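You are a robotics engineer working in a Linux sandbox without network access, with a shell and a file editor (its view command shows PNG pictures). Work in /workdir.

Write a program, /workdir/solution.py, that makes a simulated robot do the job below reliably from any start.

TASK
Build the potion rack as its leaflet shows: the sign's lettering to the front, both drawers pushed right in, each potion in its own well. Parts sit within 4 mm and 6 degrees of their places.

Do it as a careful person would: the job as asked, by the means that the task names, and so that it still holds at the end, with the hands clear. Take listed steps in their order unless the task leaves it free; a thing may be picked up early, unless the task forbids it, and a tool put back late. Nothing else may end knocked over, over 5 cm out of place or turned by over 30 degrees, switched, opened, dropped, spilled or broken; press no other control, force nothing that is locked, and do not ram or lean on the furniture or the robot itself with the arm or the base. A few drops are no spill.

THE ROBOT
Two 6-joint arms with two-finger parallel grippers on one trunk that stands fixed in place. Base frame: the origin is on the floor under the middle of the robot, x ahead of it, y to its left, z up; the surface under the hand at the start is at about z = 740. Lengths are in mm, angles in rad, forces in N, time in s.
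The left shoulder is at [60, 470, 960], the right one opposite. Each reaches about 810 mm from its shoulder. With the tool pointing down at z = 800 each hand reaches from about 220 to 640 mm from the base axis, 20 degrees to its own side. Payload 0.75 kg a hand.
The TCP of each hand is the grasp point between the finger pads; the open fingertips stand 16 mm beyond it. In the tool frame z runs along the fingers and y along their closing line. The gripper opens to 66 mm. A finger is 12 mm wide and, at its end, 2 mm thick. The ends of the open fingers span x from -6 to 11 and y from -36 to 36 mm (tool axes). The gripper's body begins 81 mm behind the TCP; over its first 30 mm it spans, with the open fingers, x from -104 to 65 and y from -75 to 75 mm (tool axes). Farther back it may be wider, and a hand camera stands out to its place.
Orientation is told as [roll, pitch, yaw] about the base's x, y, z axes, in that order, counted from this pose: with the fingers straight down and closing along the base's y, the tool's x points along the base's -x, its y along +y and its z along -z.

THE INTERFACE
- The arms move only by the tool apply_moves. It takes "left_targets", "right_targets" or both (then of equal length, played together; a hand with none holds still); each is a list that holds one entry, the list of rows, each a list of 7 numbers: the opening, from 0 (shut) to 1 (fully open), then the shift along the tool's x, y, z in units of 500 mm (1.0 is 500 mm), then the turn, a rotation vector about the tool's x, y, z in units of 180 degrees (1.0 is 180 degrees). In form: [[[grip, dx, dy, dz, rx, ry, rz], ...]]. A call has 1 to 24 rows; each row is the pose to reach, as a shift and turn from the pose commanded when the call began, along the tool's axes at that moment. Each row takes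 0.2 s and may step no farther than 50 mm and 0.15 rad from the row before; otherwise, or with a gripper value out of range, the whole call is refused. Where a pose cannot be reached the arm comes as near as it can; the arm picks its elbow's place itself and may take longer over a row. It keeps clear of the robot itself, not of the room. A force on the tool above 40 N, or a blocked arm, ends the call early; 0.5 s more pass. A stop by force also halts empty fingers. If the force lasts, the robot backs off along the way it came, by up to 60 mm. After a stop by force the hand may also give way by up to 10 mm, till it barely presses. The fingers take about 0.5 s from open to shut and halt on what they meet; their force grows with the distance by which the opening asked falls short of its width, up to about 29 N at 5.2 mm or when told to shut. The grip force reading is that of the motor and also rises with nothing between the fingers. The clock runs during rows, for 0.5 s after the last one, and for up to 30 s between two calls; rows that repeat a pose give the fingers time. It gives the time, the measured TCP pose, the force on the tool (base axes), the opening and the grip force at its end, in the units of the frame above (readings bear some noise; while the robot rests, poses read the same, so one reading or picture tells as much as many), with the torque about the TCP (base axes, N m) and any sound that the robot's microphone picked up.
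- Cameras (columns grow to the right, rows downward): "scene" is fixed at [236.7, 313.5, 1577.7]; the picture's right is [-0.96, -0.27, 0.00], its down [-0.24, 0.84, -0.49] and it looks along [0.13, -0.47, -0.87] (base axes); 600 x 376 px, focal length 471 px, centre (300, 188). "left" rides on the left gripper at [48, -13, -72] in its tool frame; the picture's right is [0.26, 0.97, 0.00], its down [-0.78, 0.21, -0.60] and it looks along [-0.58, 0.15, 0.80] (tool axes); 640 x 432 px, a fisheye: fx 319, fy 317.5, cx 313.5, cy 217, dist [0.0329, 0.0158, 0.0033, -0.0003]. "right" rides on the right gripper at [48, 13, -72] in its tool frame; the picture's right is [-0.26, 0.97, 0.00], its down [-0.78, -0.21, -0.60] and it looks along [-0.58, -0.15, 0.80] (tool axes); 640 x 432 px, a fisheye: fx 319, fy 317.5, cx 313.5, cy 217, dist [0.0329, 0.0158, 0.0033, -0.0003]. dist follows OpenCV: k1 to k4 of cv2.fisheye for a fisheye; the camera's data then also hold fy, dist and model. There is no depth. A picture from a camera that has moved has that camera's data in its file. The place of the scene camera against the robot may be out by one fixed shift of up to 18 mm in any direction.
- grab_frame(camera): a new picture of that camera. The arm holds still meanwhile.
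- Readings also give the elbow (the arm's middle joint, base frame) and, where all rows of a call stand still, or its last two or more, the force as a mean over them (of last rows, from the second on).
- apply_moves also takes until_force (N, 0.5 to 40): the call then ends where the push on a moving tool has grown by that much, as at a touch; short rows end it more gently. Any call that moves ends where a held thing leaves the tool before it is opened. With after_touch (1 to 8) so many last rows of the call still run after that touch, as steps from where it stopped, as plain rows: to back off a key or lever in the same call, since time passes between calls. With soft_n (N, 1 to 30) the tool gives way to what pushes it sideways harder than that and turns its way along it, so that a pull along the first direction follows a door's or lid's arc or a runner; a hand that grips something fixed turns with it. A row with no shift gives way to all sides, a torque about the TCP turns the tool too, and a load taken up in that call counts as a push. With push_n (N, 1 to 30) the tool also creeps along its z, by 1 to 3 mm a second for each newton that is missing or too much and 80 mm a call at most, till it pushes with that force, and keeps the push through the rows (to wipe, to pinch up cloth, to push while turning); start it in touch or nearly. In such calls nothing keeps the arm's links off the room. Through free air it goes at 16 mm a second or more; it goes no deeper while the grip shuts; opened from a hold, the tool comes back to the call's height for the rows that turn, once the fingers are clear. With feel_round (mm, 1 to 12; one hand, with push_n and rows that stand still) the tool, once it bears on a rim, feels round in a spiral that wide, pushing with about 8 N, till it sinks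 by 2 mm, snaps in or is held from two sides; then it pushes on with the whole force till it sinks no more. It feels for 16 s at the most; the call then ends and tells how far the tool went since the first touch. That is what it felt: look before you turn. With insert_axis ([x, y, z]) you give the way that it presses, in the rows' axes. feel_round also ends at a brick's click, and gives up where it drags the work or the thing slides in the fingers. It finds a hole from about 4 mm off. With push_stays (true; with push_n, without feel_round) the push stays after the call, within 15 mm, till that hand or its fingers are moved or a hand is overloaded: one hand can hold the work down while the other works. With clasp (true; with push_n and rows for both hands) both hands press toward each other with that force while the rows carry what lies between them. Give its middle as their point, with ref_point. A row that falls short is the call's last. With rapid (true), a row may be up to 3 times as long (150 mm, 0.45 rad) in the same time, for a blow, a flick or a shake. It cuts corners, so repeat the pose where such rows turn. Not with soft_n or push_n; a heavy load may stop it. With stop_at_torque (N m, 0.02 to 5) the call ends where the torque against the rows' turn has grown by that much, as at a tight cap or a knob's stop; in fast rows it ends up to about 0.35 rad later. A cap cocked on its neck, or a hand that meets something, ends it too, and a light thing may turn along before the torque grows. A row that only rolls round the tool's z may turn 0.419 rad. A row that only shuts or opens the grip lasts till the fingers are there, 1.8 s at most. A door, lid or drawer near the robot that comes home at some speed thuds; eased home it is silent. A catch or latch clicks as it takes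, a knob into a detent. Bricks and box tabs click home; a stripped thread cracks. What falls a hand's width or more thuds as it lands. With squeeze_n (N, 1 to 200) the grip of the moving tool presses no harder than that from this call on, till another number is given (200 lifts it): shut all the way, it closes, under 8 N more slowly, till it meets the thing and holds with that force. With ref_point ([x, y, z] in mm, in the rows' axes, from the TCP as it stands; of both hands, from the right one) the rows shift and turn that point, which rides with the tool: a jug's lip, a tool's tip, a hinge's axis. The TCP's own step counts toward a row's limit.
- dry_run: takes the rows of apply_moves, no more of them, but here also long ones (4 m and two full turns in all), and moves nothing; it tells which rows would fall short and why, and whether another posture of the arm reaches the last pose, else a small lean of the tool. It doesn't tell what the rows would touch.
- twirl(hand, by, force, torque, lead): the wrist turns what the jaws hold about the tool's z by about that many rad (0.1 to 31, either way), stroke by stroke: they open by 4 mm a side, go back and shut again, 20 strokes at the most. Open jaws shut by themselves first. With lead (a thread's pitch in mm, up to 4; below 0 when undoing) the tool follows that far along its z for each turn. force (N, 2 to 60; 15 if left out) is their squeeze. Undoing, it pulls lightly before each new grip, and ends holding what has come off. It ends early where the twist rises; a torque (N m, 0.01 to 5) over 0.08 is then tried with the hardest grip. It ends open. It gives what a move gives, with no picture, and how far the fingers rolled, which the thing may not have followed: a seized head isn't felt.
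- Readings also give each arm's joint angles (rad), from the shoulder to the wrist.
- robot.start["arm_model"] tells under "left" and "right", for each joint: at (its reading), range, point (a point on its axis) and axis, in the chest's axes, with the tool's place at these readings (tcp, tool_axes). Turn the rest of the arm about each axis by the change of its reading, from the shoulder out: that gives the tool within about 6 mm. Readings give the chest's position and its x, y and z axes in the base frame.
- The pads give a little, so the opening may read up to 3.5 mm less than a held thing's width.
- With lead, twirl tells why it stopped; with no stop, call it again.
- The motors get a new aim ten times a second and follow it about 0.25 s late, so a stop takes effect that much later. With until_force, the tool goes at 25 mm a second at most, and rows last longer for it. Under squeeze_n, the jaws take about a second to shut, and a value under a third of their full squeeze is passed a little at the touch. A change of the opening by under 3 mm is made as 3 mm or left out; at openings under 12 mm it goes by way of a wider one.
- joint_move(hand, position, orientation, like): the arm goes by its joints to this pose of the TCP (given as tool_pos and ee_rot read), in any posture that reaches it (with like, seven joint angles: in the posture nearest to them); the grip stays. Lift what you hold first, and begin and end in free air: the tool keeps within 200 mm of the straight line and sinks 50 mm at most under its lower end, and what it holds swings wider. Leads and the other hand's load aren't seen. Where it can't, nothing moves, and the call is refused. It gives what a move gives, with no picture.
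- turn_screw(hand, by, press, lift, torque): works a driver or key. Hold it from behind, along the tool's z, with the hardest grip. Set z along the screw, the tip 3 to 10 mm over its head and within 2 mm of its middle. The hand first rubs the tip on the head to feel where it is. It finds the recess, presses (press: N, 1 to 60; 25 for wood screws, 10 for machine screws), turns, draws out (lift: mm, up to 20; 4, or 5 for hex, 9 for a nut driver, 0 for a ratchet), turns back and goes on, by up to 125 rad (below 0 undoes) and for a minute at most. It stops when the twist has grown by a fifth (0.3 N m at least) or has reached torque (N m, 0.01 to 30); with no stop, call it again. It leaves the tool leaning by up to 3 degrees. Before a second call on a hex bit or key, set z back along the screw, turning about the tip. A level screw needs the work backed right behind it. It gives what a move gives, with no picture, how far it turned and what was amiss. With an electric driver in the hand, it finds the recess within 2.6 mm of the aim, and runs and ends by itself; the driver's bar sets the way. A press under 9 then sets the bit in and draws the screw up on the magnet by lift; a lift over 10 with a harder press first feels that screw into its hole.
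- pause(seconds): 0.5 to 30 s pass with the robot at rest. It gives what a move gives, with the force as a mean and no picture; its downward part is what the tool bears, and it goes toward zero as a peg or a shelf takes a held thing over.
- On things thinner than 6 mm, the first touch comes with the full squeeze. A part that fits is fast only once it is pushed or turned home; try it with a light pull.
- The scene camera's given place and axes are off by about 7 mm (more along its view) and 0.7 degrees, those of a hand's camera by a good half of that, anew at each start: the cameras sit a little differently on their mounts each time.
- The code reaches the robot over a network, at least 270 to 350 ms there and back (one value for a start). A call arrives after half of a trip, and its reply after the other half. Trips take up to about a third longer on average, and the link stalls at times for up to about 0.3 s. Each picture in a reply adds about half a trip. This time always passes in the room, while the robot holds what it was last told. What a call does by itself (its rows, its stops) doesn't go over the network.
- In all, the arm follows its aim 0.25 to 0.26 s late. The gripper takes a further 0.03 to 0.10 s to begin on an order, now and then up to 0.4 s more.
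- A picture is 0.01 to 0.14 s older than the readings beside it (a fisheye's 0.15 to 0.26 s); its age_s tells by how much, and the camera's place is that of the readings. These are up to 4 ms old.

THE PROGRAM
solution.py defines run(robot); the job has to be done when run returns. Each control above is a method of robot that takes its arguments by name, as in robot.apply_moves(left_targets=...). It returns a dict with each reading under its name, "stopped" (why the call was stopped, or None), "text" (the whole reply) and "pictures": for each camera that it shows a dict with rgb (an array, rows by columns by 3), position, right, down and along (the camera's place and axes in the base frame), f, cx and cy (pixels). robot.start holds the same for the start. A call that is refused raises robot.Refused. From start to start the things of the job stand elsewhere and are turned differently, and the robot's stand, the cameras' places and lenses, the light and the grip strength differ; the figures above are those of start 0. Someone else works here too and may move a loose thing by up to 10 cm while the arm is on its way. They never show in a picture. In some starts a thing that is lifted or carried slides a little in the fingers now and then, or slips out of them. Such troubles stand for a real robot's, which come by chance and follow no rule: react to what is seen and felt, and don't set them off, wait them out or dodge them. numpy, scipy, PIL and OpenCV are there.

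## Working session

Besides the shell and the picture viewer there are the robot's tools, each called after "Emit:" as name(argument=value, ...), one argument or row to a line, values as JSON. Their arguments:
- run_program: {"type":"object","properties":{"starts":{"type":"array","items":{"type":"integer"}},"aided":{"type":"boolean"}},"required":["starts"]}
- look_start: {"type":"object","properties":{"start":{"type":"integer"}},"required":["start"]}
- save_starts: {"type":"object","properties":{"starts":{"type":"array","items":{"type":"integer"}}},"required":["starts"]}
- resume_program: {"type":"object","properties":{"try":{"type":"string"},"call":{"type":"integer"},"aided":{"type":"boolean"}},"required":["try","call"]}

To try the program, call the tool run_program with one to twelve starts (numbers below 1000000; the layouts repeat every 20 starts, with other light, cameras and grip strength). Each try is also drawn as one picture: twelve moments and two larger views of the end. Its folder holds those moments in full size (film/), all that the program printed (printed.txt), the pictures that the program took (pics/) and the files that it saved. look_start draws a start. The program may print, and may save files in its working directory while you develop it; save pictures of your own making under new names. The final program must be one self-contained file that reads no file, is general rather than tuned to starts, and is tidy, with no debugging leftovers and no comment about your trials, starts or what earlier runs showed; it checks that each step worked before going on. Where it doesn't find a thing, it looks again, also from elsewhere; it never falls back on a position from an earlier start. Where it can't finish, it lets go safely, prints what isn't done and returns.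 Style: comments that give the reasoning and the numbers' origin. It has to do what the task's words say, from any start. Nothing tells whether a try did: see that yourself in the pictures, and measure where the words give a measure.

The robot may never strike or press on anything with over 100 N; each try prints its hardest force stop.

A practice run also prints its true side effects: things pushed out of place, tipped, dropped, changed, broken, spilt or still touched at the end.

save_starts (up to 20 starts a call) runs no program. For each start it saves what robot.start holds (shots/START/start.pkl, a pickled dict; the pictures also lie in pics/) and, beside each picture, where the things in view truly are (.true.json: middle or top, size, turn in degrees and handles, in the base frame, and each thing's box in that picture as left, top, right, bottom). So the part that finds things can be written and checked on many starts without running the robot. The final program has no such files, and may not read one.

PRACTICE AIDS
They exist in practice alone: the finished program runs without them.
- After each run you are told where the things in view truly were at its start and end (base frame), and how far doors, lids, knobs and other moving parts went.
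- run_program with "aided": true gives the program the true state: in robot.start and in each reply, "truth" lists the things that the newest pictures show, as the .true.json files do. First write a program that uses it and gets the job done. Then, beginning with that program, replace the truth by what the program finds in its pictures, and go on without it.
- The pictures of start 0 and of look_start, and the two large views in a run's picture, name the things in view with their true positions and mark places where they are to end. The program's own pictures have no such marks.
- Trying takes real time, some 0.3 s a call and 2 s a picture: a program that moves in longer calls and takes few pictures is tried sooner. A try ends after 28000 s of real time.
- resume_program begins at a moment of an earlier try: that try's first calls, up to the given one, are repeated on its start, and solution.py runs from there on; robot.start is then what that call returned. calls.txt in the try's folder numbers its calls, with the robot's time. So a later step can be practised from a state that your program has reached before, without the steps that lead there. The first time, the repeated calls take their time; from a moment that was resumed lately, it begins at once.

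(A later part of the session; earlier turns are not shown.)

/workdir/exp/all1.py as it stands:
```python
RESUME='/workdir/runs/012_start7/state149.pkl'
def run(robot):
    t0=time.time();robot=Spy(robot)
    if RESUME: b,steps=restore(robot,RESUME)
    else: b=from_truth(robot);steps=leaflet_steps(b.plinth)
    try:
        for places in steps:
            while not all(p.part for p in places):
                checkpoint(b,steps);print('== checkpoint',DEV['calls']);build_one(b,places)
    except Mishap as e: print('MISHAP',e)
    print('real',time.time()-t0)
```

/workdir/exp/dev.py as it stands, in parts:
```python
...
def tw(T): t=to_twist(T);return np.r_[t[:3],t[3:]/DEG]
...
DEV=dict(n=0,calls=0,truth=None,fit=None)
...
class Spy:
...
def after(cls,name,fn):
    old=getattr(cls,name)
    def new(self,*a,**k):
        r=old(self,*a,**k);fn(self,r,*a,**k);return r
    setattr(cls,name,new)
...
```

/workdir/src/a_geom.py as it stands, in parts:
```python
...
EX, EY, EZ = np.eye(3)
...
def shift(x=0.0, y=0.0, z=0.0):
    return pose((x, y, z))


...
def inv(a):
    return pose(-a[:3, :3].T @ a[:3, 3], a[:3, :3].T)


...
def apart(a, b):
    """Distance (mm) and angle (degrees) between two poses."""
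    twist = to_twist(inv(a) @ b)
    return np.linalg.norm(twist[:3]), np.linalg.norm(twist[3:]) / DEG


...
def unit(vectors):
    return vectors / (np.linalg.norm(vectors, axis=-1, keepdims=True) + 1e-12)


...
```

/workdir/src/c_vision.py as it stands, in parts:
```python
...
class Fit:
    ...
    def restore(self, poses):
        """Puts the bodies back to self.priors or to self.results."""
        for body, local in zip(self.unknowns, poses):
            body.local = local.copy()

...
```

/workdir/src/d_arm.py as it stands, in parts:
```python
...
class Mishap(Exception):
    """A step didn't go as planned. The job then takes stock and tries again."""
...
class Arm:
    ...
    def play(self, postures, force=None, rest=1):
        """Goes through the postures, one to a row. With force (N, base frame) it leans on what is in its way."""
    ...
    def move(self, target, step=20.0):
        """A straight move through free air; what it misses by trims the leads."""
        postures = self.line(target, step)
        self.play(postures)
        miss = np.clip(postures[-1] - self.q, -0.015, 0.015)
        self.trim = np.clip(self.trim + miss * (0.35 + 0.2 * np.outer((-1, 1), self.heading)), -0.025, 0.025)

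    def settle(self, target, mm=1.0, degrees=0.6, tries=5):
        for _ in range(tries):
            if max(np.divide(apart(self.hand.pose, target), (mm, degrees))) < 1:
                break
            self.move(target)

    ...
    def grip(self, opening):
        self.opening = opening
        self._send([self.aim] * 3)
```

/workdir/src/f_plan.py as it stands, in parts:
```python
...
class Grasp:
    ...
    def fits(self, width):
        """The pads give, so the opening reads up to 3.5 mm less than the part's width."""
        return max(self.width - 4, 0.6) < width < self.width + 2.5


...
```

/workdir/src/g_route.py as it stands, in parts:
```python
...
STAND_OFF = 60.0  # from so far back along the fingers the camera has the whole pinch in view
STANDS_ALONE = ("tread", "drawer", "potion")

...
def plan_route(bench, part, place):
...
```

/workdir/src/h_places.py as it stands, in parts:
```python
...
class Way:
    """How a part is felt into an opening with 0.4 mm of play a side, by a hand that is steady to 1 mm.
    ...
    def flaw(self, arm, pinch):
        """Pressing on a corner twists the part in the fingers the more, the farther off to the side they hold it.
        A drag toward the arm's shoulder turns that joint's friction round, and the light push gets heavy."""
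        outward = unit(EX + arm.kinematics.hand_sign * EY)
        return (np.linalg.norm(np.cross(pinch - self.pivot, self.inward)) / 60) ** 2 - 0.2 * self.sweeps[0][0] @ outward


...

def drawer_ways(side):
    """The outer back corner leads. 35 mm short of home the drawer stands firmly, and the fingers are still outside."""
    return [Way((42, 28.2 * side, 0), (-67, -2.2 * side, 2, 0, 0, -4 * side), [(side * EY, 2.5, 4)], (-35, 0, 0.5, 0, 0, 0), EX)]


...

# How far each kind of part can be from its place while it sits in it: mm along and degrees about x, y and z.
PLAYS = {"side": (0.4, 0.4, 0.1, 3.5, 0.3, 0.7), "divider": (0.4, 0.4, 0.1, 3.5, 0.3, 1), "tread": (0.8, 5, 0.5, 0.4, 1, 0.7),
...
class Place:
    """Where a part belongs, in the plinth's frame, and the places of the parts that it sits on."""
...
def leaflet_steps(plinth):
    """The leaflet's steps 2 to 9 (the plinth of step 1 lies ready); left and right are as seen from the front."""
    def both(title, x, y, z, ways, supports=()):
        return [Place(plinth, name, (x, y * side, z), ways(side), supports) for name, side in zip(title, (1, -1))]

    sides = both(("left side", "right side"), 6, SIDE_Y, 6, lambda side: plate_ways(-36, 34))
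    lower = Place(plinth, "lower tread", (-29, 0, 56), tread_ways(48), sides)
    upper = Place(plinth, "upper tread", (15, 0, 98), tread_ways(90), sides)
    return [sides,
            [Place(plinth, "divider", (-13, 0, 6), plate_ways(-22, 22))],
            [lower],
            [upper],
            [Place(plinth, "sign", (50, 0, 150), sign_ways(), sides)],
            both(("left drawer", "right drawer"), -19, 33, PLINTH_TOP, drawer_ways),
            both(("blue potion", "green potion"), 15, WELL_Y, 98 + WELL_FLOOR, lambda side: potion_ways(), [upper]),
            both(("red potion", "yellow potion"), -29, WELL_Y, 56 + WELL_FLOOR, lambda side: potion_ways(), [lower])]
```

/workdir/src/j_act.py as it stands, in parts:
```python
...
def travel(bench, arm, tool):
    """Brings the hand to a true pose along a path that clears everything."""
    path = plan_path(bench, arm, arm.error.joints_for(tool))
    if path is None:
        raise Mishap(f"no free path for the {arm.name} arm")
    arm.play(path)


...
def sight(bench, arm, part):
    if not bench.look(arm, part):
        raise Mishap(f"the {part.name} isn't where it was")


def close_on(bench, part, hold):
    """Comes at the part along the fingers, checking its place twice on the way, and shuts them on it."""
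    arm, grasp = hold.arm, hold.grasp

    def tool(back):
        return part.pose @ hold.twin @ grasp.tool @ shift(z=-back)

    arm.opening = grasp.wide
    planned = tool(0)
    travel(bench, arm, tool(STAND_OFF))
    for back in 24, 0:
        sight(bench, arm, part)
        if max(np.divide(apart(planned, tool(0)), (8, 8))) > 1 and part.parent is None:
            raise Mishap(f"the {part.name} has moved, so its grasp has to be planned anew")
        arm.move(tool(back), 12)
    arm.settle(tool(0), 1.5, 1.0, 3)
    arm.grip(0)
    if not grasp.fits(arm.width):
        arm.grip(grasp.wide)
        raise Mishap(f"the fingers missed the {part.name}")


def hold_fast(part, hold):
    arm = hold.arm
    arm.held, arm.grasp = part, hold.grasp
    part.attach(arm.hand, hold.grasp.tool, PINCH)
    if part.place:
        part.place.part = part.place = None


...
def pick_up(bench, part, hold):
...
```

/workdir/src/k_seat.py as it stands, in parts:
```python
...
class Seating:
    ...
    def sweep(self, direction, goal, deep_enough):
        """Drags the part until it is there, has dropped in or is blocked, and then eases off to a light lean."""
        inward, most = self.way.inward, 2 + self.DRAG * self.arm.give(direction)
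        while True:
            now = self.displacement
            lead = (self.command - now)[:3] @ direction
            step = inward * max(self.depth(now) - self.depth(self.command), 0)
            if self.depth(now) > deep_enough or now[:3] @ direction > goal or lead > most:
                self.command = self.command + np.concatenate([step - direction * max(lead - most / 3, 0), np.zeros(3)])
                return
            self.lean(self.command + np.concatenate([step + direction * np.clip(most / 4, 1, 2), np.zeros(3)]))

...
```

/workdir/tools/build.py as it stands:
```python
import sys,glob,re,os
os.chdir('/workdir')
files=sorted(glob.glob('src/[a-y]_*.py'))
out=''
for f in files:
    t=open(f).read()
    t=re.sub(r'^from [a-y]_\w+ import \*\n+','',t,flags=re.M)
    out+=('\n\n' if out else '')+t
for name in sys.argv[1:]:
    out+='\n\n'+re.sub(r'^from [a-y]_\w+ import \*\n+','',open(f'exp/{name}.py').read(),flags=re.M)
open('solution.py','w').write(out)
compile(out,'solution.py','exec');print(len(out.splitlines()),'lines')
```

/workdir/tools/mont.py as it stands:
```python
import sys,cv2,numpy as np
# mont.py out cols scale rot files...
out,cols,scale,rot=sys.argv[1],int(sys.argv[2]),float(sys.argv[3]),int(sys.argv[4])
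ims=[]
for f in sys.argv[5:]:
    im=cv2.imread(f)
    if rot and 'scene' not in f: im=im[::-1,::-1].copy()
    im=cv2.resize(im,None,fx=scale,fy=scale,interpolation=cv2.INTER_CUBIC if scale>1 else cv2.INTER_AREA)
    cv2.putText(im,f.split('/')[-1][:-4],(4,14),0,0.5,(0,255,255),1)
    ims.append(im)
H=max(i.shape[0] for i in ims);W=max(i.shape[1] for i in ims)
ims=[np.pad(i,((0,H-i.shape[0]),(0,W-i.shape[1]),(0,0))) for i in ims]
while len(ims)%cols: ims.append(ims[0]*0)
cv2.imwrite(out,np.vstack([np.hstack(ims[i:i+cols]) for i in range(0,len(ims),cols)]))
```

Emit:
resume_program(
  try="012_start7",
  call=149,
  aided=true,
)

```text
start 7: the program ran to its end; ended at 465 s after 123 calls; force stops 0; side effects: pr drawer0 is still touched; picture: runs/014_start7/film.png
truly, at the start (base frame, mm): stepped side middle [518.0, 276.0, 831.0], turned 0.0 degrees; bottle tread middle [378.0, 245.0, 756.0], turned -90.0 degrees; herb drawer middle [422.0, -151.0, 766.0], turned -80.0 degrees; stepped side middle [458.0, 264.0, 831.0], turned -180.0 degrees; bottle tread middle [300.0, 245.0, 756.0], turned -90.0 degrees; herb drawer middle [422.0, -248.0, 766.0], turned -105.0 degrees; drawer divider middle [488.0, 168.0, 773.0], turned -90.0 degrees; potions sign middle [521.0, -202.0, 769.0], turned -90.0 degrees; red potion middle [328.0, -227.0, 774.0], turned -90.0 degrees; yellow potion middle [328.0, -115.0, 774.0], turned -90.0 degrees; blue potion middle [303.0, -283.0, 774.0], turned -90.0 degrees; green potion middle [303.0, -171.0, 774.0], turned -90.0 degrees; potion rack plinth middle [428.0, 20.0, 764.0], turned -90.0 degrees; potion rack board middle [403.0, 20.0, 750.0], turned -90.0 degrees; potion rack leaflet middle [687.0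, -77.0, 873.0], turned -84.0 degrees
truly, at the end (base frame, mm): stepped side middle [434.0, 86.0, 837.0], turned -90.0 degrees; bottle tread middle [400.0, 19.0, 812.0], turned -89.0 degrees; herb drawer middle [422.0, -126.0, 766.0], turned -88.0 degrees; stepped side middle [435.0, -47.0, 837.0], turned -90.0 degrees; bottle tread middle [444.0, 19.0, 854.0], turned 91.0 degrees; herb drawer middle [408.0, -13.0, 786.0], turned -91.0 degrees; potions sign middle [478.0, 20.0, 919.0], turned -90.0 degrees; red potion middle [328.0, -227.0, 774.0], turned -90.0 degrees; yellow potion middle [328.0, -115.0, 774.0], turned -90.0 degrees; blue potion middle [303.0, -283.0, 774.0], turned -90.0 degrees; green potion middle [303.0, -171.0, 774.0], turned -90.0 degrees; potion rack plinth middle [429.0, 20.0, 764.0], turned -90.0 degrees; potion rack board middle [403.0, 20.0, 750.0], turned -90.0 degrees; potion rack leaflet middle [687.0, -77.0, 873.0], turned -84.0 degrees; tea towel middle [548.0, -453.0, 760.0], its own corners [[541.0, -586.0, 741.0], [607.0, -471.0, 742.0], [491.0, -348.0, 741.0], [520.0, -538.0, 759.0]], 23% lying open
.5  1.6] depth 1.0
    sweep (array([-0., -1., -0.]), 2.5, 4) [-66.    2.6   1.4  -0.2   0.4   4.3]
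      lean236 cmd[-66.    0.2   2.    0.    0.    4. ] now[-66.    2.7   1.3  -0.2   0.4   4.3] F[-4.5 -2.   1.2] depth 1.0
      lean237 cmd[-66.   -1.8   2.    0.    0.    4. ] now[-65.8   2.2   0.6  -0.1   0.2   4.5] F[-3.9  3.3  3.2] depth 1.2
      lean238 cmd[-65.8  -3.8   2.    0.    0.    4. ] now[-65.8   1.9   0.2  -0.2   0.1   4.6] F[-3.2  5.6  7.1] depth 1.2
      lean239 cmd[-65.8  -5.8   2.    0.    0.    4. ] now[-65.4   1.8   0.3   0.    0.    5. ] F[-2.   7.6  5.3] depth 1.6
      lean240 cmd[-65.4  -7.8   2.    0.    0.    4. ] now[-64.1  -0.6   0.4   0.    0.    5.1] F[-1.3  6.9  6. ] depth 2.9
      lean241 cmd[-64.1  -9.8   2.    0.    0.    4. ] now[-63.9  -0.7   0.3   0.3   0.    5.2] F[-1.4  9.1  4.2] depth 3.1
   look242 r ok=True rack=23,0.96 hand[ 0.1  0.1  0.2  0.1  0.  -0.1] drawer=146,0.78 w=55.6 at[-85.2 -37.5  20.6   0.2  -0.7   5.3] err[-0.9  0.4  0.6]
      lean243 cmd[-54.3  -3.5   2.    0.    0.    0. ] now[-50.9  -1.3   4.3   0.3  -0.1   0.7] F[-3.7 -0.9  0.4] depth 16.1
      lean244 cmd[-35.    0.    0.5   0.    0.    0. ] now[-29.5  -1.1   2.3   0.4  -0.2   0.1] F[-3.2 -3.9  0.6] depth 37.5
   look245 r ok=True rack=58,1.00 hand[0.  0.4 0.2 0.  0.1 0.2] drawer=109,0.81 w=55.6 at[-48.4 -33.8  22.    0.5  -0.3  -0.2] err[ 0.   1.1 -0. ]
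      lean246 cmd[-29.5  -1.    1.9   0.5  -0.3  -0.2] now[-27.9  -1.    2.4   0.5  -0.3  -0.2] F[-2.9 -3.5  0.2] depth 39.1
    seating -> True [-27.9  -1.    2.4   0.5  -0.3  -0.2]
   look249 r ok=True rack=105,0.96 hand[-0.5 -0.4 -0.2  0.  -0.1  0.1] drawer=112,0.78 at[-47.9 -33.6  20.4  -0.1  -0.    0.8] err[-0.4  0.4  0.4]
[249] push_drawer right drawer
   look252 r ok=True rack=58,0.71 hand[-1.  -1.6 -2.4 -0.5 -0.9 -0.1] drawer=100,0.70 at[-47.9 -33.7  20.3  -0.1  -0.1   0.9] err[-0.4  0.3  0.3]
   look262 r ok=True rack=67,0.78 hand[-0.1  0.2  0.1 -0.1 -0.1  0.1] drawer=51,0.81 at[-20.1 -32.5  19.2   0.   -0.2  -0.9] err[-0.7  0.5 -0.8]
== checkpoint 262
[262] pick_up drawer R 0.8 p[-19  0 21] z[ 3  0 -10] cam[10 2 3] str417
   look264 r ok=True rack=122,0.99 hand[-2.6 -0.5 -0.2 -0.1 -0.9 -0.3] drawer=92,0.79 at[  -6.  -171.1    0.1    0.3    0.    10.1] err[-0.5 -0.2  0.1]
   look266 r ok=True rack=93,1.00 hand[ 0.3 -0.7 -0.2  0.   0.   0. ] drawer=103,0.84 at[  -5.9 -171.1    0.2    0.3    0.    10.1] err[-0.3 -0.3  0.2]
MISHAP the fingers missed the drawer
real 114.6425940990448
```

```bash
cd /workdir; head -62 runs/014*/printed.txt; tail -8 runs/014*/calls.txt | cut -c1-250
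```

```text
== checkpoint 149
[149] pick_up sign R 0.3 p[ 0 0 27] z[-0 5 -9] cam[-0 -9 -5] str496
   look152 r ok=True rack=59,0.97 hand[ 8.   2.4 -0.5 -0.5 -0.7  0.1] sign=45,0.96 at[  93.8 -223.    -0.2    0.2    1.1    0.2] err[ 1.2 -1.  -0.2]
   look154 r ok=True rack=45,0.96 hand[-0.3  0.2 -0.1 -0.1 -0.  -0.1] sign=120,0.99 at[  93.7 -223.2   -0.2    0.3    1.5    0.1] err[ 1.2 -1.3 -0.2]
   look158 r ok=True rack=31,0.97 hand[-0.2  0.2  0.3  0.1 -0.   0. ] sign=53,0.59 w=4.8 at[  92.  -223.2   31.9   -0.4    1.9    0.7] err[ 0.6 -1.  -1.2]
[158] seat sign R 2.4 p[ 0 0 27] z[ 0 5 -9] cam[ 0 -9 -5] str591 pivot[-3.  0.  0.] entry[  3.5  -2.5  19.5   0.  -10.    0. ]
   look161 r ok=True rack=67,0.97 hand[ 1.3 -0.9  0.3 -0.7 -0.3  0.3] sign=53,0.71 w=4.8 at[ 53.1  -4.1 186.5   0.1  -7.5   0.1] err[ 0.5 -0.2  0.3]
   look163 r ok=True rack=68,1.00 hand[ 0.   0.1 -0.  -0.   0.  -0. ] sign=53,0.74 w=4.8 at[ 53.5  -5.3 174.1  -0.6  -8.6  -0.1] err[ 0.4 -0.1 -0.2]
      lean168 cmd[  3.5  -2.5  19.5   0.  -10.    0. ] now[ 1.3 -2.3 10.3 -0.4 -9.3  0.1] F[0.3 1.1 1.6] depth 9.2
    sweep (array([0., 1., 0.]), 12.147058823529411, 4) [ 1.3 -2.3 10.3 -0.4 -9.3  0.1]
    sweep (array([-1., -0., -0.]), 2.5, 11) [ 1.3 -2.3 10.3 -0.4 -9.3  0.1]
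      lean169 cmd[  1.5  -2.5  10.3   0.  -10.    0. ] now[ 1.2 -0.3  5.   0.2 -9.5 -0.2] F[2.8 2.  9.3] depth 14.5
   look170 r ok=True rack=58,0.98 hand[-0.   0.5  0.5 -0.1 -0.  -0.1] sign=66,0.61 w=4.8 at[ 51.   -0.7 154.3  -0.3  -8.4  -0.1] err[ 1.1 -0.6 -0.9]
      lean171 cmd[ 1.5 -2.5  3.3  0.   0.   0. ] now[-1.7 -1.7 -0.7 -0.1  0.   0.2] F[-5.5 -4.6  4.4] depth 20.2
      lean172 cmd[0. 0. 0. 0. 0. 0.] now[-1.4 -0.2 -0.7  0.1  0.   0.1] F[-3.5 -2.5  6.8] depth 20.2
   look173 r ok=True rack=62,0.98 hand[-0.  -0.   0.  -0.  -0.2  0.1] sign=67,0.62 w=4.8 at[ 49.3  -0.9 149.   -0.6   0.1  -0.1] err[ 0.4 -0.6 -1. ]
      lean174 cmd[-1.3 -0.6 -0.8 -0.6  0.1 -0.1] now[-1.8  0.5 -0.8 -0.5  0.3  0. ] F[-5.2 -5.3  4. ] depth 20.3
    seating -> True [-1.8  0.5 -0.8 -0.5  0.3  0. ]
   look177 r ok=True rack=98,1.00 hand[ 0.3 -0.8 -0.8 -0.1  0.   0. ] sign=138,0.99 at[ 50.3  -0.1 149.9   0.4   1.2  -0.1] err[ 0.7 -0.2 -0.1]
== checkpoint 177
[177] pick_up drawer R 1.0 p[-19  0 21] z[ 2 -1 -10] cam[-9 2 -2] str380
   look179 r ok=True rack=89,1.00 hand[ 2.7 -0.8  1.1 -0.8 -0.1 -0.4] drawer=120,0.94 at[  -5.2 -269.6   -0.9    0.4    0.3  -14.9] err[ 0.4 -1.6 -0.9]
   look181 r ok=True rack=35,0.94 hand[ 0.2  0.5 -0.3  0.   0.1  0. ] drawer=122,0.97 at[  -5.3 -269.7   -0.8    0.3    0.1  -15. ] err[ 0.3 -1.6 -0.8]
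   look187 r ok=True rack=21,1.00 hand[-0.4 -0.1 -0.3 -0.  -0.1  0. ] drawer=163,0.90 w=55.6 at[  -6.3 -271.    32.5   -0.7    0.2  -15.1] err[ 0.3 -1.6 -0.5]
[187] seat right drawer R 0.5 p[-19  0 21] z[ 3  0 -10] cam[-10  0 -3] str537 pivot[ 42.  -28.2   0. ] entry[-67.    2.2   2.    0.    0.    4. ]
   look190 r ok=True rack=47,0.78 hand[-0.9  3.1 -2.9 -0.1  0.2  0.2] drawer=157,0.90 w=55.6 at[-109.3  -30.9   23.9    0.1    0.5    4. ] err[0.4 0.1 0.9]
   look192 r ok=True rack=39,0.90 hand[-0.1 -0.3  0.4 -0.  -0.2 -0.1] drawer=158,0.80 w=55.6 at[-94.7 -34.6  21.7  -0.1  -0.2   3.8] err[-0.3  0.4  0.7]
      lean195 cmd[-67.    2.2   2.    0.    0.    4. ] now[-66.    2.1   2.1  -0.5   0.1   4.3] F[-4.9 -4.7  0.5] depth 1.0
    sweep (array([-0., -1., -0.]), 2.5, 4) [-66.    2.1   2.1  -0.5   0.1   4.3]
      lean196 cmd[-66.    0.2   2.    0.    0.    4. ] now[-65.8   2.2   2.1  -0.5   0.1   4.3] F[-3.1 -0.7  0.7] depth 1.2
      lean197 cmd[-65.8  -1.8   2.    0.    0.    4. ] now[-65.1   2.3   0.6  -0.2   0.1   4.5] F[-3.5  2.3  6. ] depth 1.9
      lean198 cmd[-65.1  -3.8   2.    0.    0.    4. ] now[-65.1   2.3   0.4  -0.1   0.1   4.6] F[-3.6  4.4  6.6] depth 1.9
      lean199 cmd[-65.1  -5.8   2.    0.    0.    4. ] now[-65.    1.7   0.4   0.2  -0.1   4.9] F[-1.5  6.8  6.2] depth 2.0
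      lean200 cmd[-65.   -7.8   2.    0.    0.    4. ] now[-64.6   1.1   0.5   0.3  -0.1   5.2] F[-1.6  7.6  6.6] depth 2.4
   look201 r ok=True rack=27,0.96 hand[ 0.8 -0.3  0.   0.1 -0.1 -0.2] drawer=158,0.73 w=55.6 at[-86.4 -36.2  20.6   0.1  -0.9   5.3] err[-0.2 -0.3  0.6]
    seating -> False [-84.9   1.1   0.9  -0.2  -0.9   5.5]
   look204 r ok=True rack=44,0.82 hand[-0.   0.4 -0.2 -0.1  0.1  0. ] drawer=155,0.91 w=55.6 at[-108.7  -32.9   21.5    0.     0.4    4.3] err[-0.1  0.   0.6]
   look206 r ok=True rack=36,1.00 hand[ 0.3 -0.1  0.2  0.  -0.   0. ] drawer=157,0.80 w=55.6 at[-94.  -34.4  21.9  -0.2  -0.1   3.7] err[-0.5 -0.4  0.9]
      lean209 cmd[-67.    2.2   2.    0.    0.    4. ] now[-66.1   2.7   1.3   0.2   0.    4.3] F[-5.  -1.9  2.1] depth 0.9
    sweep (array([-0., -1., -0.]), 2.5, 4) [-66.1   2.7   1.3   0.2   0.    4.3]
      lean210 cmd[-66.1   0.2   2.    0.    0.    4. ] now[-66.    3.    1.2   0.2   0.    4.3] F[-4.4 -0.3  1. ] depth 1.0
      lean211 cmd[-66.   -1.8   2.    0.    0.    4. ] now[-66.1   3.2   0.4   0.4   0.1   4.3] F[-3.7  2.   5.5] depth 0.9
      lean212 cmd[-66.   -3.8   2.    0.    0.    4. ] now[-65.9   3.    0.4   0.5  -0.2   4.6] F[-1.7  5.   7.4] depth 1.1
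      lean213 cmd[-65.9  -5.8   2.    0.    0.    4. ] now[-65.9   2.9   0.5   0.7  -0.2   4.8] F[-2.   6.8  5.7] depth 1.1
   look214 r ok=True rack=30,0.90 hand[ 0.  -0.3  0.2 -0.  -0.  -0. ] drawer=159,0.69 w=55.6 at[-86.8 -33.8  20.9   0.9  -0.9   4.9] err[-0.6 -0.1  0.9]
    seating -> False [-84.6   2.9   1.    1.2  -0.7   4.7]
   look217 r ok=True rack=42,0.82 hand[ 0.1  0.3 -0.4 -0.1 -0.   0. ] drawer=154,0.93 w=55.6 at[-108.2  -33.7   21.4    0.     0.1    4.1] err[-0.6  0.3  0.4]
   look219 r ok=True rack=30,1.00 hand[-0.2 -0.1  0.3  0.   0.  -0. ] drawer=156,0.82 w=55.6 at[-93.7 -34.5  22.    0.1  -0.1   4.2] err[-0.2  0.5 -0. ]
      lean222 cmd[-67.    2.2   2.    0.    0.    4. ] now[-65.9   4.4   2.2   0.2   0.1   4.6] F[-4.6 -2.   0.7] depth 1.1
    sweep (array([-0., -1., -0.]), 2.5, 4) [-65.9   4.4   2.2   0.2   0.1   4.6]
      lean223 cmd[-65.9   0.2   2.    0.    0.    4. ] now[-66.    4.7   1.6   0.3   0.2   4.5] F[-4.1  2.1  2.8] depth 1.0
      lean224 cmd[-65.9  -1.8   2.    0.    0.    4. ] now[-65.9   4.    0.4   0.4   0.1   4.6] F[-3.9  2.9  3.8] depth 1.1
      lean225 cmd[-65.9  -3.8   2.    0.    0.    4. ] now[-65.8   3.7   0.    0.5  -0.    4.7] F[-2.2  5.7  7. ] depth 1.2
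      lean226 cmd[-65.8  -5.8   2.    0.    0.    4. ] now[-65.8   3.4  -0.    0.7  -0.1   4.9] F[-1.9  7.9  6.4] depth 1.2
   look227 r ok=True rack=36,0.69 hand[ 0.  -0.2 -0.1  0.1 -0.  -0. ] drawer=152,0.72 w=55.6 at[-86.8 -33.5  20.6   0.6  -0.9   4.9] err[-0.5  0.3  0.6]
    seating -> False [-84.3   3.2   1.5   0.5  -1.1   4.9]
   look230 r ok=True rack=43,0.84 hand[ 0.7  0.3  0.1 -0.1  0.1  0.1] drawer=153,0.93 w=55.6 at[-109.   -33.3   21.5    0.1    0.3    3.9] err[-0.4 -0.3  0.5]
   look232 r ok=True rack=35,1.00 hand[-0.6  0.1 -0.1  0.  -0.1 -0.1] drawer=157,0.78 w=55.6 at[-94.  -33.9  21.9  -0.1  -0.    3.9] err[-0.6  0.1 -0.1]
      lean235 cmd[-67.    2.2   2.    0.    0.    4. ] now[-66.    2.6   1.4  -0.2   0.4   4.3] F[-6.3 -4.5  1.6] depth 1.0
    sweep (array([-0., -1., -0.]), 2.5, 4) [-66.    2.6   1.4  -0.2   0.4   4.3]
      lean236 cmd[-66.    0.2   2.    0.    0.    4. ] now[-66.    2.7   1.3  -0.2   0.4   4.3] F[-4.5 -2.   1.2] depth 1.0
      lean237 cmd[-66.   -1.8   2.    0.    0.    4. ] now[-65.8   2.2   0.6  -0.1   0.2   4.5] F[-3.9  3.3  3.2] depth 1.2
265 455.5 s apply_moves
266 455.8 s grab_frame
267 457.7 s apply_moves
268 458.9 s apply_moves
269 460.1 s apply_moves
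270 461.4 s apply_moves
271 463.1 s apply_moves
272 465.0 s apply_moves
```

View /workdir/runs/014_start7/film.png

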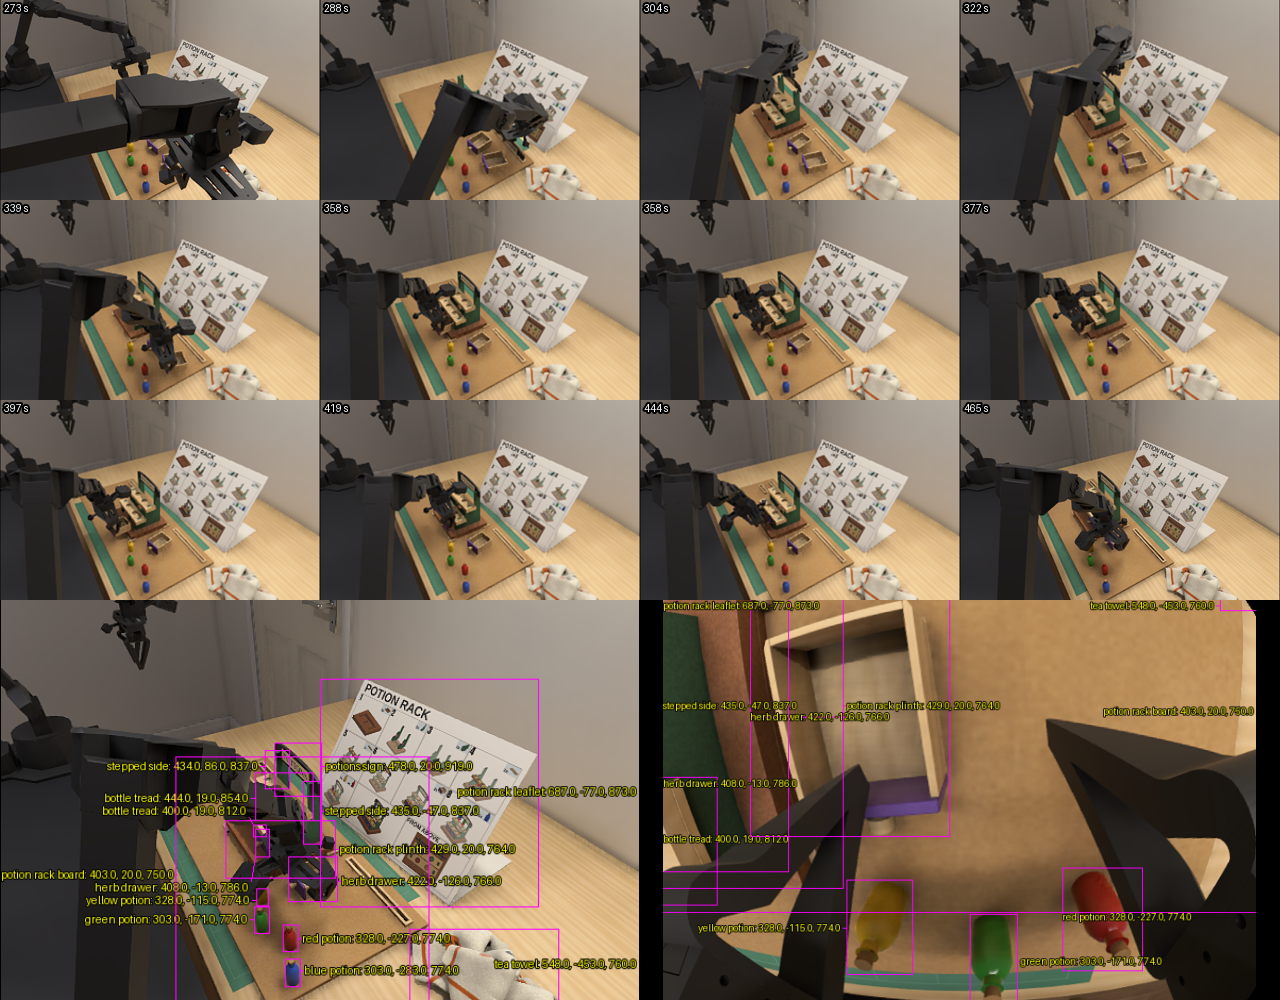

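```bash
cd /workdir; R=runs/014_start7; ./py tools/mont.py tmp/m.png 2 0.66 0 $R/fit0264.jpg $R/fit0266.jpg $R/fit0201.jpg $R/fit0252.jpg; ls $R/film $R/pics | tail -22; tail -12 $R/calls.txt
```

```text
256_right.json
256_right.png
264_right.json
264_right.png
268_right.json
268_right.png
270_right.json
270_right.png
280_right.json
280_right.png
284_right.json
284_right.png
288_right.json
288_right.png
291_right.json
291_right.png
302_right.json
302_right.png
304_right.json
304_right.png
306_right.json
306_right.png
261 448.6 s apply_moves
262 448.9 s grab_frame
263 453.0 s apply_moves
264 453.3 s grab_frame
265 455.5 s apply_moves
266 455.8 s grab_frame
267 457.7 s apply_moves
268 458.9 s apply_moves
269 460.1 s apply_moves
270 461.4 s apply_moves
271 463.1 s apply_moves
272 465.0 s apply_moves
```

View /workdir/tmp/m.png

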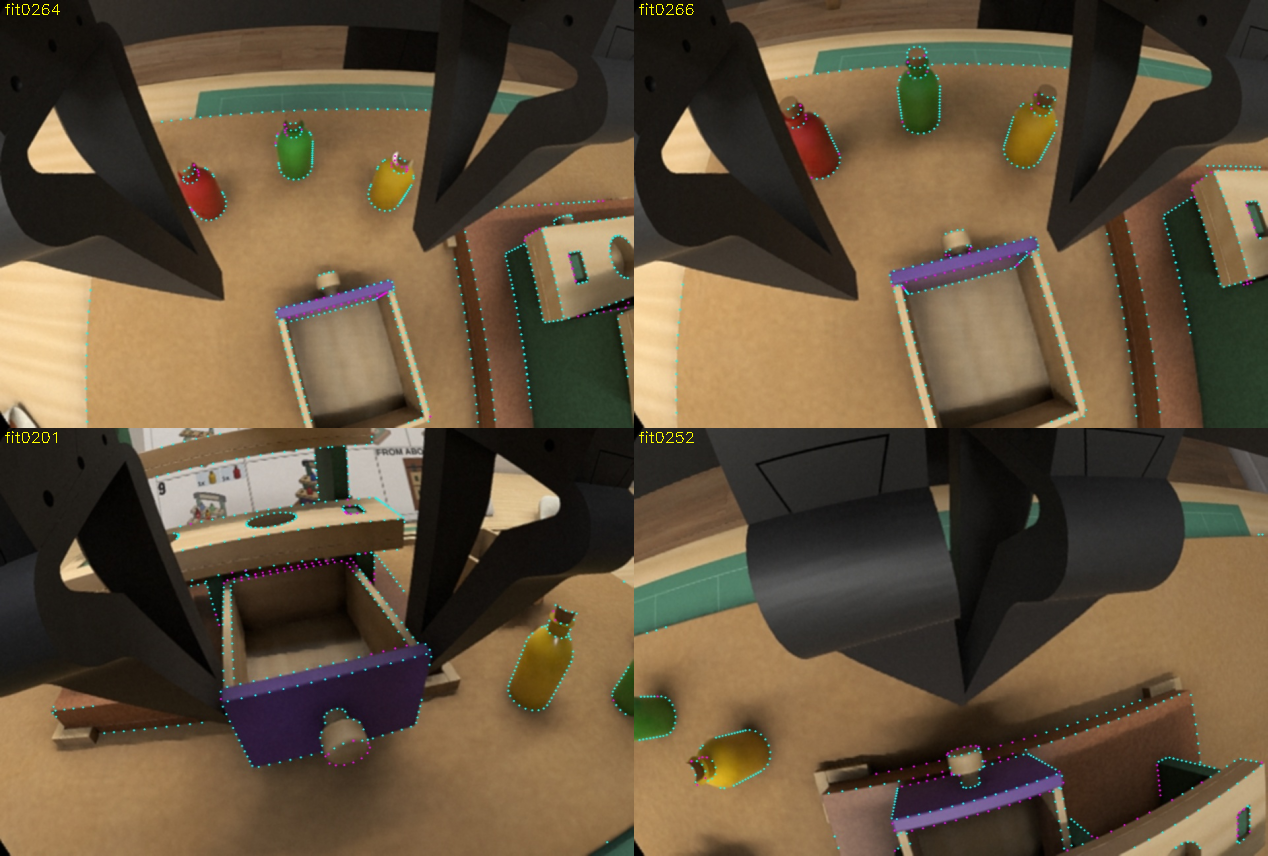

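```bash
cd /workdir; cat > exp/trace.py <<'E'
def _moved(self,r,target,step=20.):
    print(f'      move{DEV["calls"]} {self.name[0]} miss{tw(inv(target)@self.hand.pose)} F{self.force} w={self.width}')
after(Arm,'move',_moved)
after(Arm,'grip',lambda self,r,o:print(f'      grip{DEV["calls"]} {o} w={self.width} F{self.force}'))
E
cat > exp/snap.py <<'E'
def _snap(self,r,*a,**k):
    rep=self.robot.grab_frame(camera=self.name);print('        snap',DEV['calls'],[(t['name'],t['centre'],t['yaw']) for t in rep.get('truth',[]) if 'drawer' in t['name']])
after(Arm,'move',_snap);after(Arm,'grip',_snap)
E
sed -i "s#^RESUME=.*#RESUME='/workdir/runs/014_start7/state262.pkl'#" exp/all1.py; sed -i "s#if RESUME: b,steps=restore(robot,RESUME)#if RESUME: b,steps=restore(robot,RESUME)#" exp/all1.py; cat > exp/one.py <<'E'
def run(robot):
    robot=Spy(robot);b,steps=restore(robot,RESUME)
    places=next(s for s in steps if not all(p.part for p in s));place=next(p for p in places if not p.part)
    part=next(p for p in b.parts if p.name==place.name and not p.place)
    try: pick_up(b,part,plan_route(b,part,place).first)
    except Mishap as e: print('MISHAP',e)
E
./py tools/build.py dev trace snap all1 one
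```

```text
1884 lines
```

Emit:
resume_program(
  try="014_start7",
  call=262,
  aided=true,
)

```text
start 7: the program ran to its end; ended at 469 s after 17 calls; force stops 0; side effects: pr drawer0 is still touched; picture: runs/015_start7/film.png
truly, at the start (base frame, mm): stepped side middle [518.0, 276.0, 831.0], turned 0.0 degrees; bottle tread middle [378.0, 245.0, 756.0], turned -90.0 degrees; herb drawer middle [422.0, -151.0, 766.0], turned -80.0 degrees; stepped side middle [458.0, 264.0, 831.0], turned -180.0 degrees; bottle tread middle [300.0, 245.0, 756.0], turned -90.0 degrees; herb drawer middle [422.0, -248.0, 766.0], turned -105.0 degrees; drawer divider middle [488.0, 168.0, 773.0], turned -90.0 degrees; potions sign middle [521.0, -202.0, 769.0], turned -90.0 degrees; red potion middle [328.0, -227.0, 774.0], turned -90.0 degrees; yellow potion middle [328.0, -115.0, 774.0], turned -90.0 degrees; blue potion middle [303.0, -283.0, 774.0], turned -90.0 degrees; green potion middle [303.0, -171.0, 774.0], turned -90.0 degrees; potion rack plinth middle [428.0, 20.0, 764.0], turned -90.0 degrees; potion rack board middle [403.0, 20.0, 750.0], turned -90.0 degrees; potion rack leaflet middle [687.0, -77.0, 873.0], turned -84.0 degrees
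truly, at the end (base frame, mm): stepped side middle [434.0, 86.0, 837.0], turned -90.0 degrees; bottle tread middle [400.0, 19.0, 812.0], turned -89.0 degrees; herb drawer middle [415.0, -111.0, 766.0], turned -84.0 degrees; stepped side middle [435.0, -47.0, 837.0], turned -90.0 degrees; bottle tread middle [444.0, 19.0, 854.0], turned 91.0 degrees; herb drawer middle [408.0, -13.0, 786.0], turned -91.0 degrees; potions sign middle [478.0, 20.0, 919.0], turned -90.0 degrees; red potion middle [328.0, -227.0, 774.0], turned -90.0 degrees; yellow potion middle [328.0, -115.0, 774.0], turned -90.0 degrees; blue potion middle [303.0, -283.0, 774.0], turned -90.0 degrees; green potion middle [303.0, -171.0, 774.0], turned -90.0 degrees; potion rack plinth middle [429.0, 20.0, 764.0], turned -90.0 degrees; potion rack board middle [403.0, 20.0, 750.0], turned -90.0 degrees; potion rack leaflet middle [687.0, -77.0, 873.0], turned -84.0 degrees; tea towel middle [548.0, -453.0, 760.0], its own corners [[541.0, -586.0, 741.0], [607.0, -471.0, 742.0], [491.0, -348.0, 741.0], [520.0, -538.0, 759.0]], 23% lying open
[262] pick_up drawer R 0.8 p[-19  0 21] z[ 3  0 -10] cam[10 2 3] str417
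   look264 r ok=True rack=122,1.00 hand[-2.6 -0.7 -0.2 -0.1 -0.9 -0.2] drawer=92,0.80 at[  -6.  -171.1    0.1    0.4    0.    10.1] err[-0.5 -0.3  0.1]
      move265 r miss[ 2.2  5.9 -8.8 -0.7 -0.2  0.3] F[-2.5 -2.4  0.5] w=66.0
        snap 266 [('herb drawer', [422.0, -151.0, 766.0], -80.0), ('herb drawer', [408.0, -13.0, 786.0], -91.0), ('drawer divider', [416.0, 20.0, 780.0], -90.0)]
   look267 r ok=True rack=92,1.00 hand[ 0.5 -0.7 -0.2  0.  -0.  -0.1] drawer=104,0.82 at[  -5.9 -171.1    0.2    0.4    0.1   10.1] err[-0.4 -0.3  0.2]
      move268 r miss[  5.9  -3.8 -17.4   0.5   1.1  -0.3] F[-6.4  0.1 10.2] w=66.0
        snap 269 [('herb drawer', [424.0, -145.0, 773.0], -80.0), ('herb drawer', [408.0, -13.0, 786.0], -91.0), ('drawer divider', [416.0, 20.0, 780.0], -90.0)]
      move270 r miss[  6.   -4.4 -17.1   0.5   1.1  -0.1] F[-6.7 -0.4  8.9] w=66.0
        snap 271 [('herb drawer', [424.0, -144.0, 774.0], -80.0), ('herb drawer', [408.0, -13.0, 786.0], -91.0), ('drawer divider', [416.0, 20.0, 780.0], -90.0)]
      move272 r miss[  8.   -2.3 -15.9   0.6   1.2   0.5] F[-1.7  2.8  9.4] w=66.0
        snap 273 [('herb drawer', [427.0, -146.0, 775.0], -80.0), ('herb drawer', [408.0, -13.0, 786.0], -91.0)]
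      move274 r miss[  8.   -2.  -15.6   0.8   1.2   0.5] F[ 1.6  5.8 10.7] w=66.0
        snap 275 [('herb drawer', [427.0, -147.0, 775.0], -80.0), ('herb drawer', [408.0, -13.0, 786.0], -91.0)]
      grip276 0 w=1.9 F[0.9 1.6 9.9]
        snap 277 [('herb drawer', [418.0, -129.0, 767.0], -80.0), ('herb drawer', [408.0, -13.0, 786.0], -91.0)]
      grip278 66 w=65.5 F[ 0.3 -0.1  3.9]
        snap 279 [('herb drawer', [415.0, -111.0, 766.0], -84.0), ('herb drawer', [408.0, -13.0, 786.0], -91.0)]
MISHAP the fingers missed the drawer
```

```bash
cd /workdir; cat > tmp/t.py <<'E'
import pickle,glob,numpy as np
np.set_printoptions(precision=1,suppress=True,linewidth=200)
for f in sorted(glob.glob('runs/012*/state*.pkl'),key=lambda s:int(s.split('state')[1][:-4]))+sorted(glob.glob('runs/014*/state*.pkl')):
    S=pickle.load(open(f,'rb'));print(f,*[a['v']['trim'].ravel()*1000 for a in S['arms']],sep='\n  ')
E
./py tmp/t.py
```

```text
runs/012_start7/state2.pkl
  [0. 0. 0. 0. 0. 0. 0. 0. 0. 0. 0. 0.]
  [0. 0. 0. 0. 0. 0. 0. 0. 0. 0. 0. 0.]
runs/012_start7/state33.pkl
  [ 0.4 -4.   0.4 -5.   4.9  2.7  0.4 -3.1 -6.3 -3.1  0.3 -5.9]
  [0. 0. 0. 0. 0. 0. 0. 0. 0. 0. 0. 0.]
runs/012_start7/state63.pkl
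  [-1.  -8.1  2.8 -0.4  2.9 -0.2 -1.8 -3.7 -1.8 -1.5 -3.3 -3.7]
  [0. 0. 0. 0. 0. 0. 0. 0. 0. 0. 0. 0.]
runs/012_start7/state90.pkl
  [  0.1  -6.4   5.1 -10.3   3.   -0.6  -0.4  -2.9  -1.2  -2.8  -3.    4.9]
  [0. 0. 0. 0. 0. 0. 0. 0. 0. 0. 0. 0.]
runs/012_start7/state116.pkl
  [-0.6 -9.4  3.9 -5.4  1.1  1.8 -0.3 -4.  -0.5  0.3 -3.2  3.8]
  [0. 0. 0. 0. 0. 0. 0. 0. 0. 0. 0. 0.]
runs/012_start7/state149.pkl
  [ 1.7 -5.3  2.6 -0.6 -0.7  2.6  1.4  2.8 -3.9  0.5 -0.9  1.3]
  [0. 0. 0. 0. 0. 0. 0. 0. 0. 0. 0. 0.]
runs/014_start7/state149.pkl
  [ 1.7 -5.3  2.6 -0.6 -0.7  2.6  1.4  2.8 -3.9  0.5 -0.9  1.3]
  [0. 0. 0. 0. 0. 0. 0. 0. 0. 0. 0. 0.]
runs/014_start7/state177.pkl
  [ 1.7 -5.3  2.6 -0.6 -0.7  2.6  1.4  2.8 -3.9  0.5 -0.9  1.3]
  [ -1.    0.6  -5.9   2.3   4.5   4.7  -0.3  -0.8 -10.3   2.5   1.2   4.2]
runs/014_start7/state262.pkl
  [ 1.7 -5.3  2.6 -0.6 -0.7  2.6  1.4  2.8 -3.9  0.5 -0.9  1.3]
  [  1.   15.5   0.2 -25.  -25.   15.9   3.7  25.   -2.7 -18.1 -15.9  25. ]
```

```bash
cd /workdir; cat > tools/ed.py <<'E'
def sub(f,a,b):
    f='/workdir/'+f
    t=open(f).read(); assert t.count(a)==1,(f,a,t.count(a)); open(f,'w').write(t.replace(a,b))
def between(f,a,b,new):
    f='/workdir/'+f
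    t=open(f).read(); i=t.index(a); j=t.index(b,i) if b else len(t); open(f,'w').write(t[:i]+new+t[j:])
E
./py - <<'E'
from ed import *
sub('src/j_act.py','''        raise Mishap(f"no free path for the {arm.name} arm")
    arm.play(path)''','''        raise Mishap(f"no free path for the {arm.name} arm")
    arm.trim[:] = 0
    arm.play(path)''')
between('src/j_act.py','    for back in 24, 0:','def hold_fast','''    for back in NEAR_OFF, 0:
        sight(bench, arm, part)
        if max(np.divide(apart(planned, tool(0)), (8, 8))) > 1 and part.parent is None:
            raise Mishap(f"the {part.name} has moved, so its grasp has to be planned anew")
        arm.settle(tool(NEAR_OFF), 1.5, 1.0, 3)
    arm.move(tool(0), 8)
    if apart(arm.hand.pose, tool(0))[0] < 6:
        arm.settle(tool(0), 1.5, 1.0, 2)
        arm.grip(0)
    if not grasp.fits(arm.width):
        arm.grip(min(arm.width + 6, grasp.wide))
        arm.move(arm.hand.pose @ shift(z=-STAND_OFF), 10)
        raise Mishap(f"the fingers missed the {part.name}")


''')
sub('src/j_act.py','    for back in NEAR_OFF, 0:\n','    for _ in range(2):\n')
sub('src/g_route.py','STANDS_ALONE =','NEAR_OFF = 26.0  # the last stop: the fingertips are still outside the part\nSTANDS_ALONE =')
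sub('src/k_seat.py','''        now = self.displacement
        self.arm.move(self.tool(now - np''','''        now, self.arm.trim[:] = self.displacement, 0
        self.arm.move(self.tool(now - np''')
between('src/h_places.py','def drawer_ways','# How far each kind','''def drawer_ways():
    """One back corner leads. 40 mm short of home the drawer stands firmly, and the fingers are still outside."""
    return [Way((42, 28.2 * side, 0), (-68, -2.2 * side, 2.5, 0, 0, -6 * side), [(side * EY, 2.5, 5)], (-42, 0, 1, 0, 0, 0), EX)
            for side in (-1, 1)]


def potion_ways():
    return [Way(11 * toward, (*(-2.2 * toward[:2]), 7, *(7 * np.cross(EZ, toward))), [(toward, 2.5, 4)])
            for toward in (unit(EX + EY), unit(EX - EY))]


''')
sub('src/h_places.py','- 0.2 * self.sweeps[0][0] @ outward','+ 1 - self.sweeps[0][0] @ outward')
between('src/h_places.py','    def both(','    sides = both','''    def both(titles, x, y, z, ways, supports=()):
        return [Place(plinth, title, (x, y * side, z), ways, supports) for title, side in zip(titles, (1, -1))]

''')
t=open('src/h_places.py').read().replace('lambda side: ','').replace('PLINTH_TOP, drawer_ways)','PLINTH_TOP, drawer_ways())');open('src/h_places.py','w').write(t)
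E
sed -i "s#^RESUME=.*#RESUME='/workdir/runs/014_start7/state177.pkl'#" exp/all1.py; ./py tools/build.py dev trace all1
```

```text
1877 lines
```

Emit:
resume_program(
  try="014_start7",
  call=177,
  aided=true,
)

```text
start 7: the program ran to its end; ended at 386 s after 40 calls; force stops 0; side effects: none; picture: runs/016_start7/film.png
truly, at the start (base frame, mm): stepped side middle [518.0, 276.0, 831.0], turned 0.0 degrees; bottle tread middle [378.0, 245.0, 756.0], turned -90.0 degrees; herb drawer middle [422.0, -151.0, 766.0], turned -80.0 degrees; stepped side middle [458.0, 264.0, 831.0], turned -180.0 degrees; bottle tread middle [300.0, 245.0, 756.0], turned -90.0 degrees; herb drawer middle [422.0, -248.0, 766.0], turned -105.0 degrees; drawer divider middle [488.0, 168.0, 773.0], turned -90.0 degrees; potions sign middle [521.0, -202.0, 769.0], turned -90.0 degrees; red potion middle [328.0, -227.0, 774.0], turned -90.0 degrees; yellow potion middle [328.0, -115.0, 774.0], turned -90.0 degrees; blue potion middle [303.0, -283.0, 774.0], turned -90.0 degrees; green potion middle [303.0, -171.0, 774.0], turned -90.0 degrees; potion rack plinth middle [428.0, 20.0, 764.0], turned -90.0 degrees; potion rack board middle [403.0, 20.0, 750.0], turned -90.0 degrees; potion rack leaflet middle [687.0, -77.0, 873.0], turned -84.0 degrees
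truly, at the end (base frame, mm): stepped side middle [434.0, 86.0, 837.0], turned -90.0 degrees; bottle tread middle [400.0, 20.0, 812.0], turned -90.0 degrees; herb drawer middle [422.0, -151.0, 766.0], turned -80.0 degrees; stepped side middle [435.0, -46.0, 837.0], turned -89.0 degrees; bottle tread middle [443.0, 20.0, 854.0], turned 90.0 degrees; herb drawer middle [400.0, -14.0, 786.0], turned -89.0 degrees; drawer divider middle [415.0, 20.0, 780.0], turned -90.0 degrees; potions sign middle [478.0, 20.0, 919.0], turned -90.0 degrees; red potion middle [328.0, -227.0, 774.0], turned -90.0 degrees; yellow potion middle [328.0, -115.0, 774.0], turned -90.0 degrees; blue potion middle [303.0, -283.0, 774.0], turned -90.0 degrees; green potion middle [303.0, -171.0, 774.0], turned -90.0 degrees; potion rack board middle [403.0, 20.0, 750.0], turned -90.0 degrees; potion rack plinth middle [428.0, 20.0, 764.0], turned -90.0 degrees; potion rack leaflet middle [687.0, -77.0, 873.0], turned -84.0 degrees
] F[ 1.9  5.  -1.6] w=55.8
      move192 r miss[-0.9  1.   2.5 -0.3 -0.1  0.2] F[ 0.4  0.9 -2.9] w=55.8
      move193 r miss[-0.3  0.   0.7 -0.2 -0.  -0. ] F[-0.4 -0.1 -1.4] w=55.8
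      lean195 cmd[-68.   -2.2   2.5   0.    0.   -6. ] now[-65.9  -2.1   3.9   0.2  -0.1  -6.3] F[-3.2 -0.4  0.9] depth 2.1
    sweep (array([0., 1., 0.]), 2.5, 5) [-65.9  -2.1   3.9   0.2  -0.1  -6.3]
      lean196 cmd[-65.9  -0.2   2.5   0.    0.   -6. ] now[-65.2  -1.3   3.8   0.2  -0.1  -6.6] F[-8.2 -6.2  2. ] depth 2.8
      lean197 cmd[-65.2   1.8   2.5   0.    0.   -6. ] now[-58.6  -0.2   4.8   0.3  -0.6  -6.4] F[-3.9 -5.3 -0.4] depth 9.4
   look198 r ok=True rack=20,0.98 hand[-0.7  0.6 -0.1  0.1  0.3 -0. ] drawer=103,0.94 w=55.8 at[-81.1 -28.8  24.4   0.5  -0.8  -6.4] err[ 0.2 -0.9  0.4]
      lean199 cmd[-53.1   1.8   2.5   0.    0.    0. ] now[-46.2   0.2   4.2  -0.1  -0.6  -0.2] F[-0.1  0.1  0.8] depth 21.8
      lean200 cmd[-42.   0.   1.   0.   0.   0.] now[-35.8  -1.8   3.7   0.   -0.7   0. ] F[-2.6 -4.5  0.7] depth 32.2
   look201 r ok=True rack=21,1.00 hand[ 0.3 -0.4 -0.2 -0.1  0.1 -0.1] drawer=91,0.91 w=55.8 at[-54.6 -34.5  23.3   0.   -0.7   0. ] err[-0.3 -0.5  0.3]
      lean202 cmd[-35.6  -1.5   3.9   0.   -0.7   0. ] now[-33.9  -1.6   5.1   0.2  -0.8   0.1] F[-3.2 -3.5  0.4] depth 34.1
    seating -> True [-33.9  -1.6   5.1   0.2  -0.8   0.1]
      grip203 66 w=65.8 F[-3.1 -5.5  1. ]
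      move204 r miss[ 1.   0.3 -0.7  0.2  0.2 -0.3] F[ 0.1 -1.  -3. ] w=65.8
   look205 r ok=True rack=36,1.00 hand[ 0.4  0.4 -0.2 -0.1 -0.1  0.1] drawer=85,0.92 at[-52.6 -33.9  20.4   0.8   0.3   0.1] err[-0.1 -0.1  0.4]
[205] push_drawer right drawer
   look207 r ok=True rack=52,0.78 hand[-1.4 -2.8 -2.9  0.1 -0.6 -0. ] drawer=99,0.81 at[-52.7 -34.   20.2   0.5  -0.2   0.3] err[-0.2 -0.1  0.2]
      move208 r miss[  6.4  -1.1 -10.4   0.2  -0.3   0.5] F[-1.8 -3.6  0.2] w=0.0
      move209 r miss[ 8.1 -2.  -8.9  0.5  0.4  0.4] F[0.1 1.2 0.9] w=0.0
      move210 r miss[ 7.8 -1.6 -8.4  0.5  0.4  0.4] F[0.9 1.1 0.5] w=0.0
      move211 r miss[ 7.4 -1.4 -8.2  0.4  0.4  0.4] F[0.  0.7 0.4] w=0.0
      move212 r miss[ 7.  -1.2 -7.9  0.5  0.4  0.3] F[0.4 0.6 1.6] w=0.0
      move215 r miss[ 1.3 -0.2 -0.7 -0.  -0.1 -0. ] F[1.4 2.4 1. ] w=0.0
      grip216 30 w=30.0 F[1.1 2.2 0.6]
   look217 r ok=True rack=67,0.76 hand[ 0.4 -0.3 -0.6 -0.  -0.1  0. ] drawer=73,0.86 at[-27.3 -34.2  19.7  -0.   -0.1   0.4] err[ 0.2 -0.2 -0.3]
MISHAP the right drawer doesn't sit right
real 44.812580585479736
```

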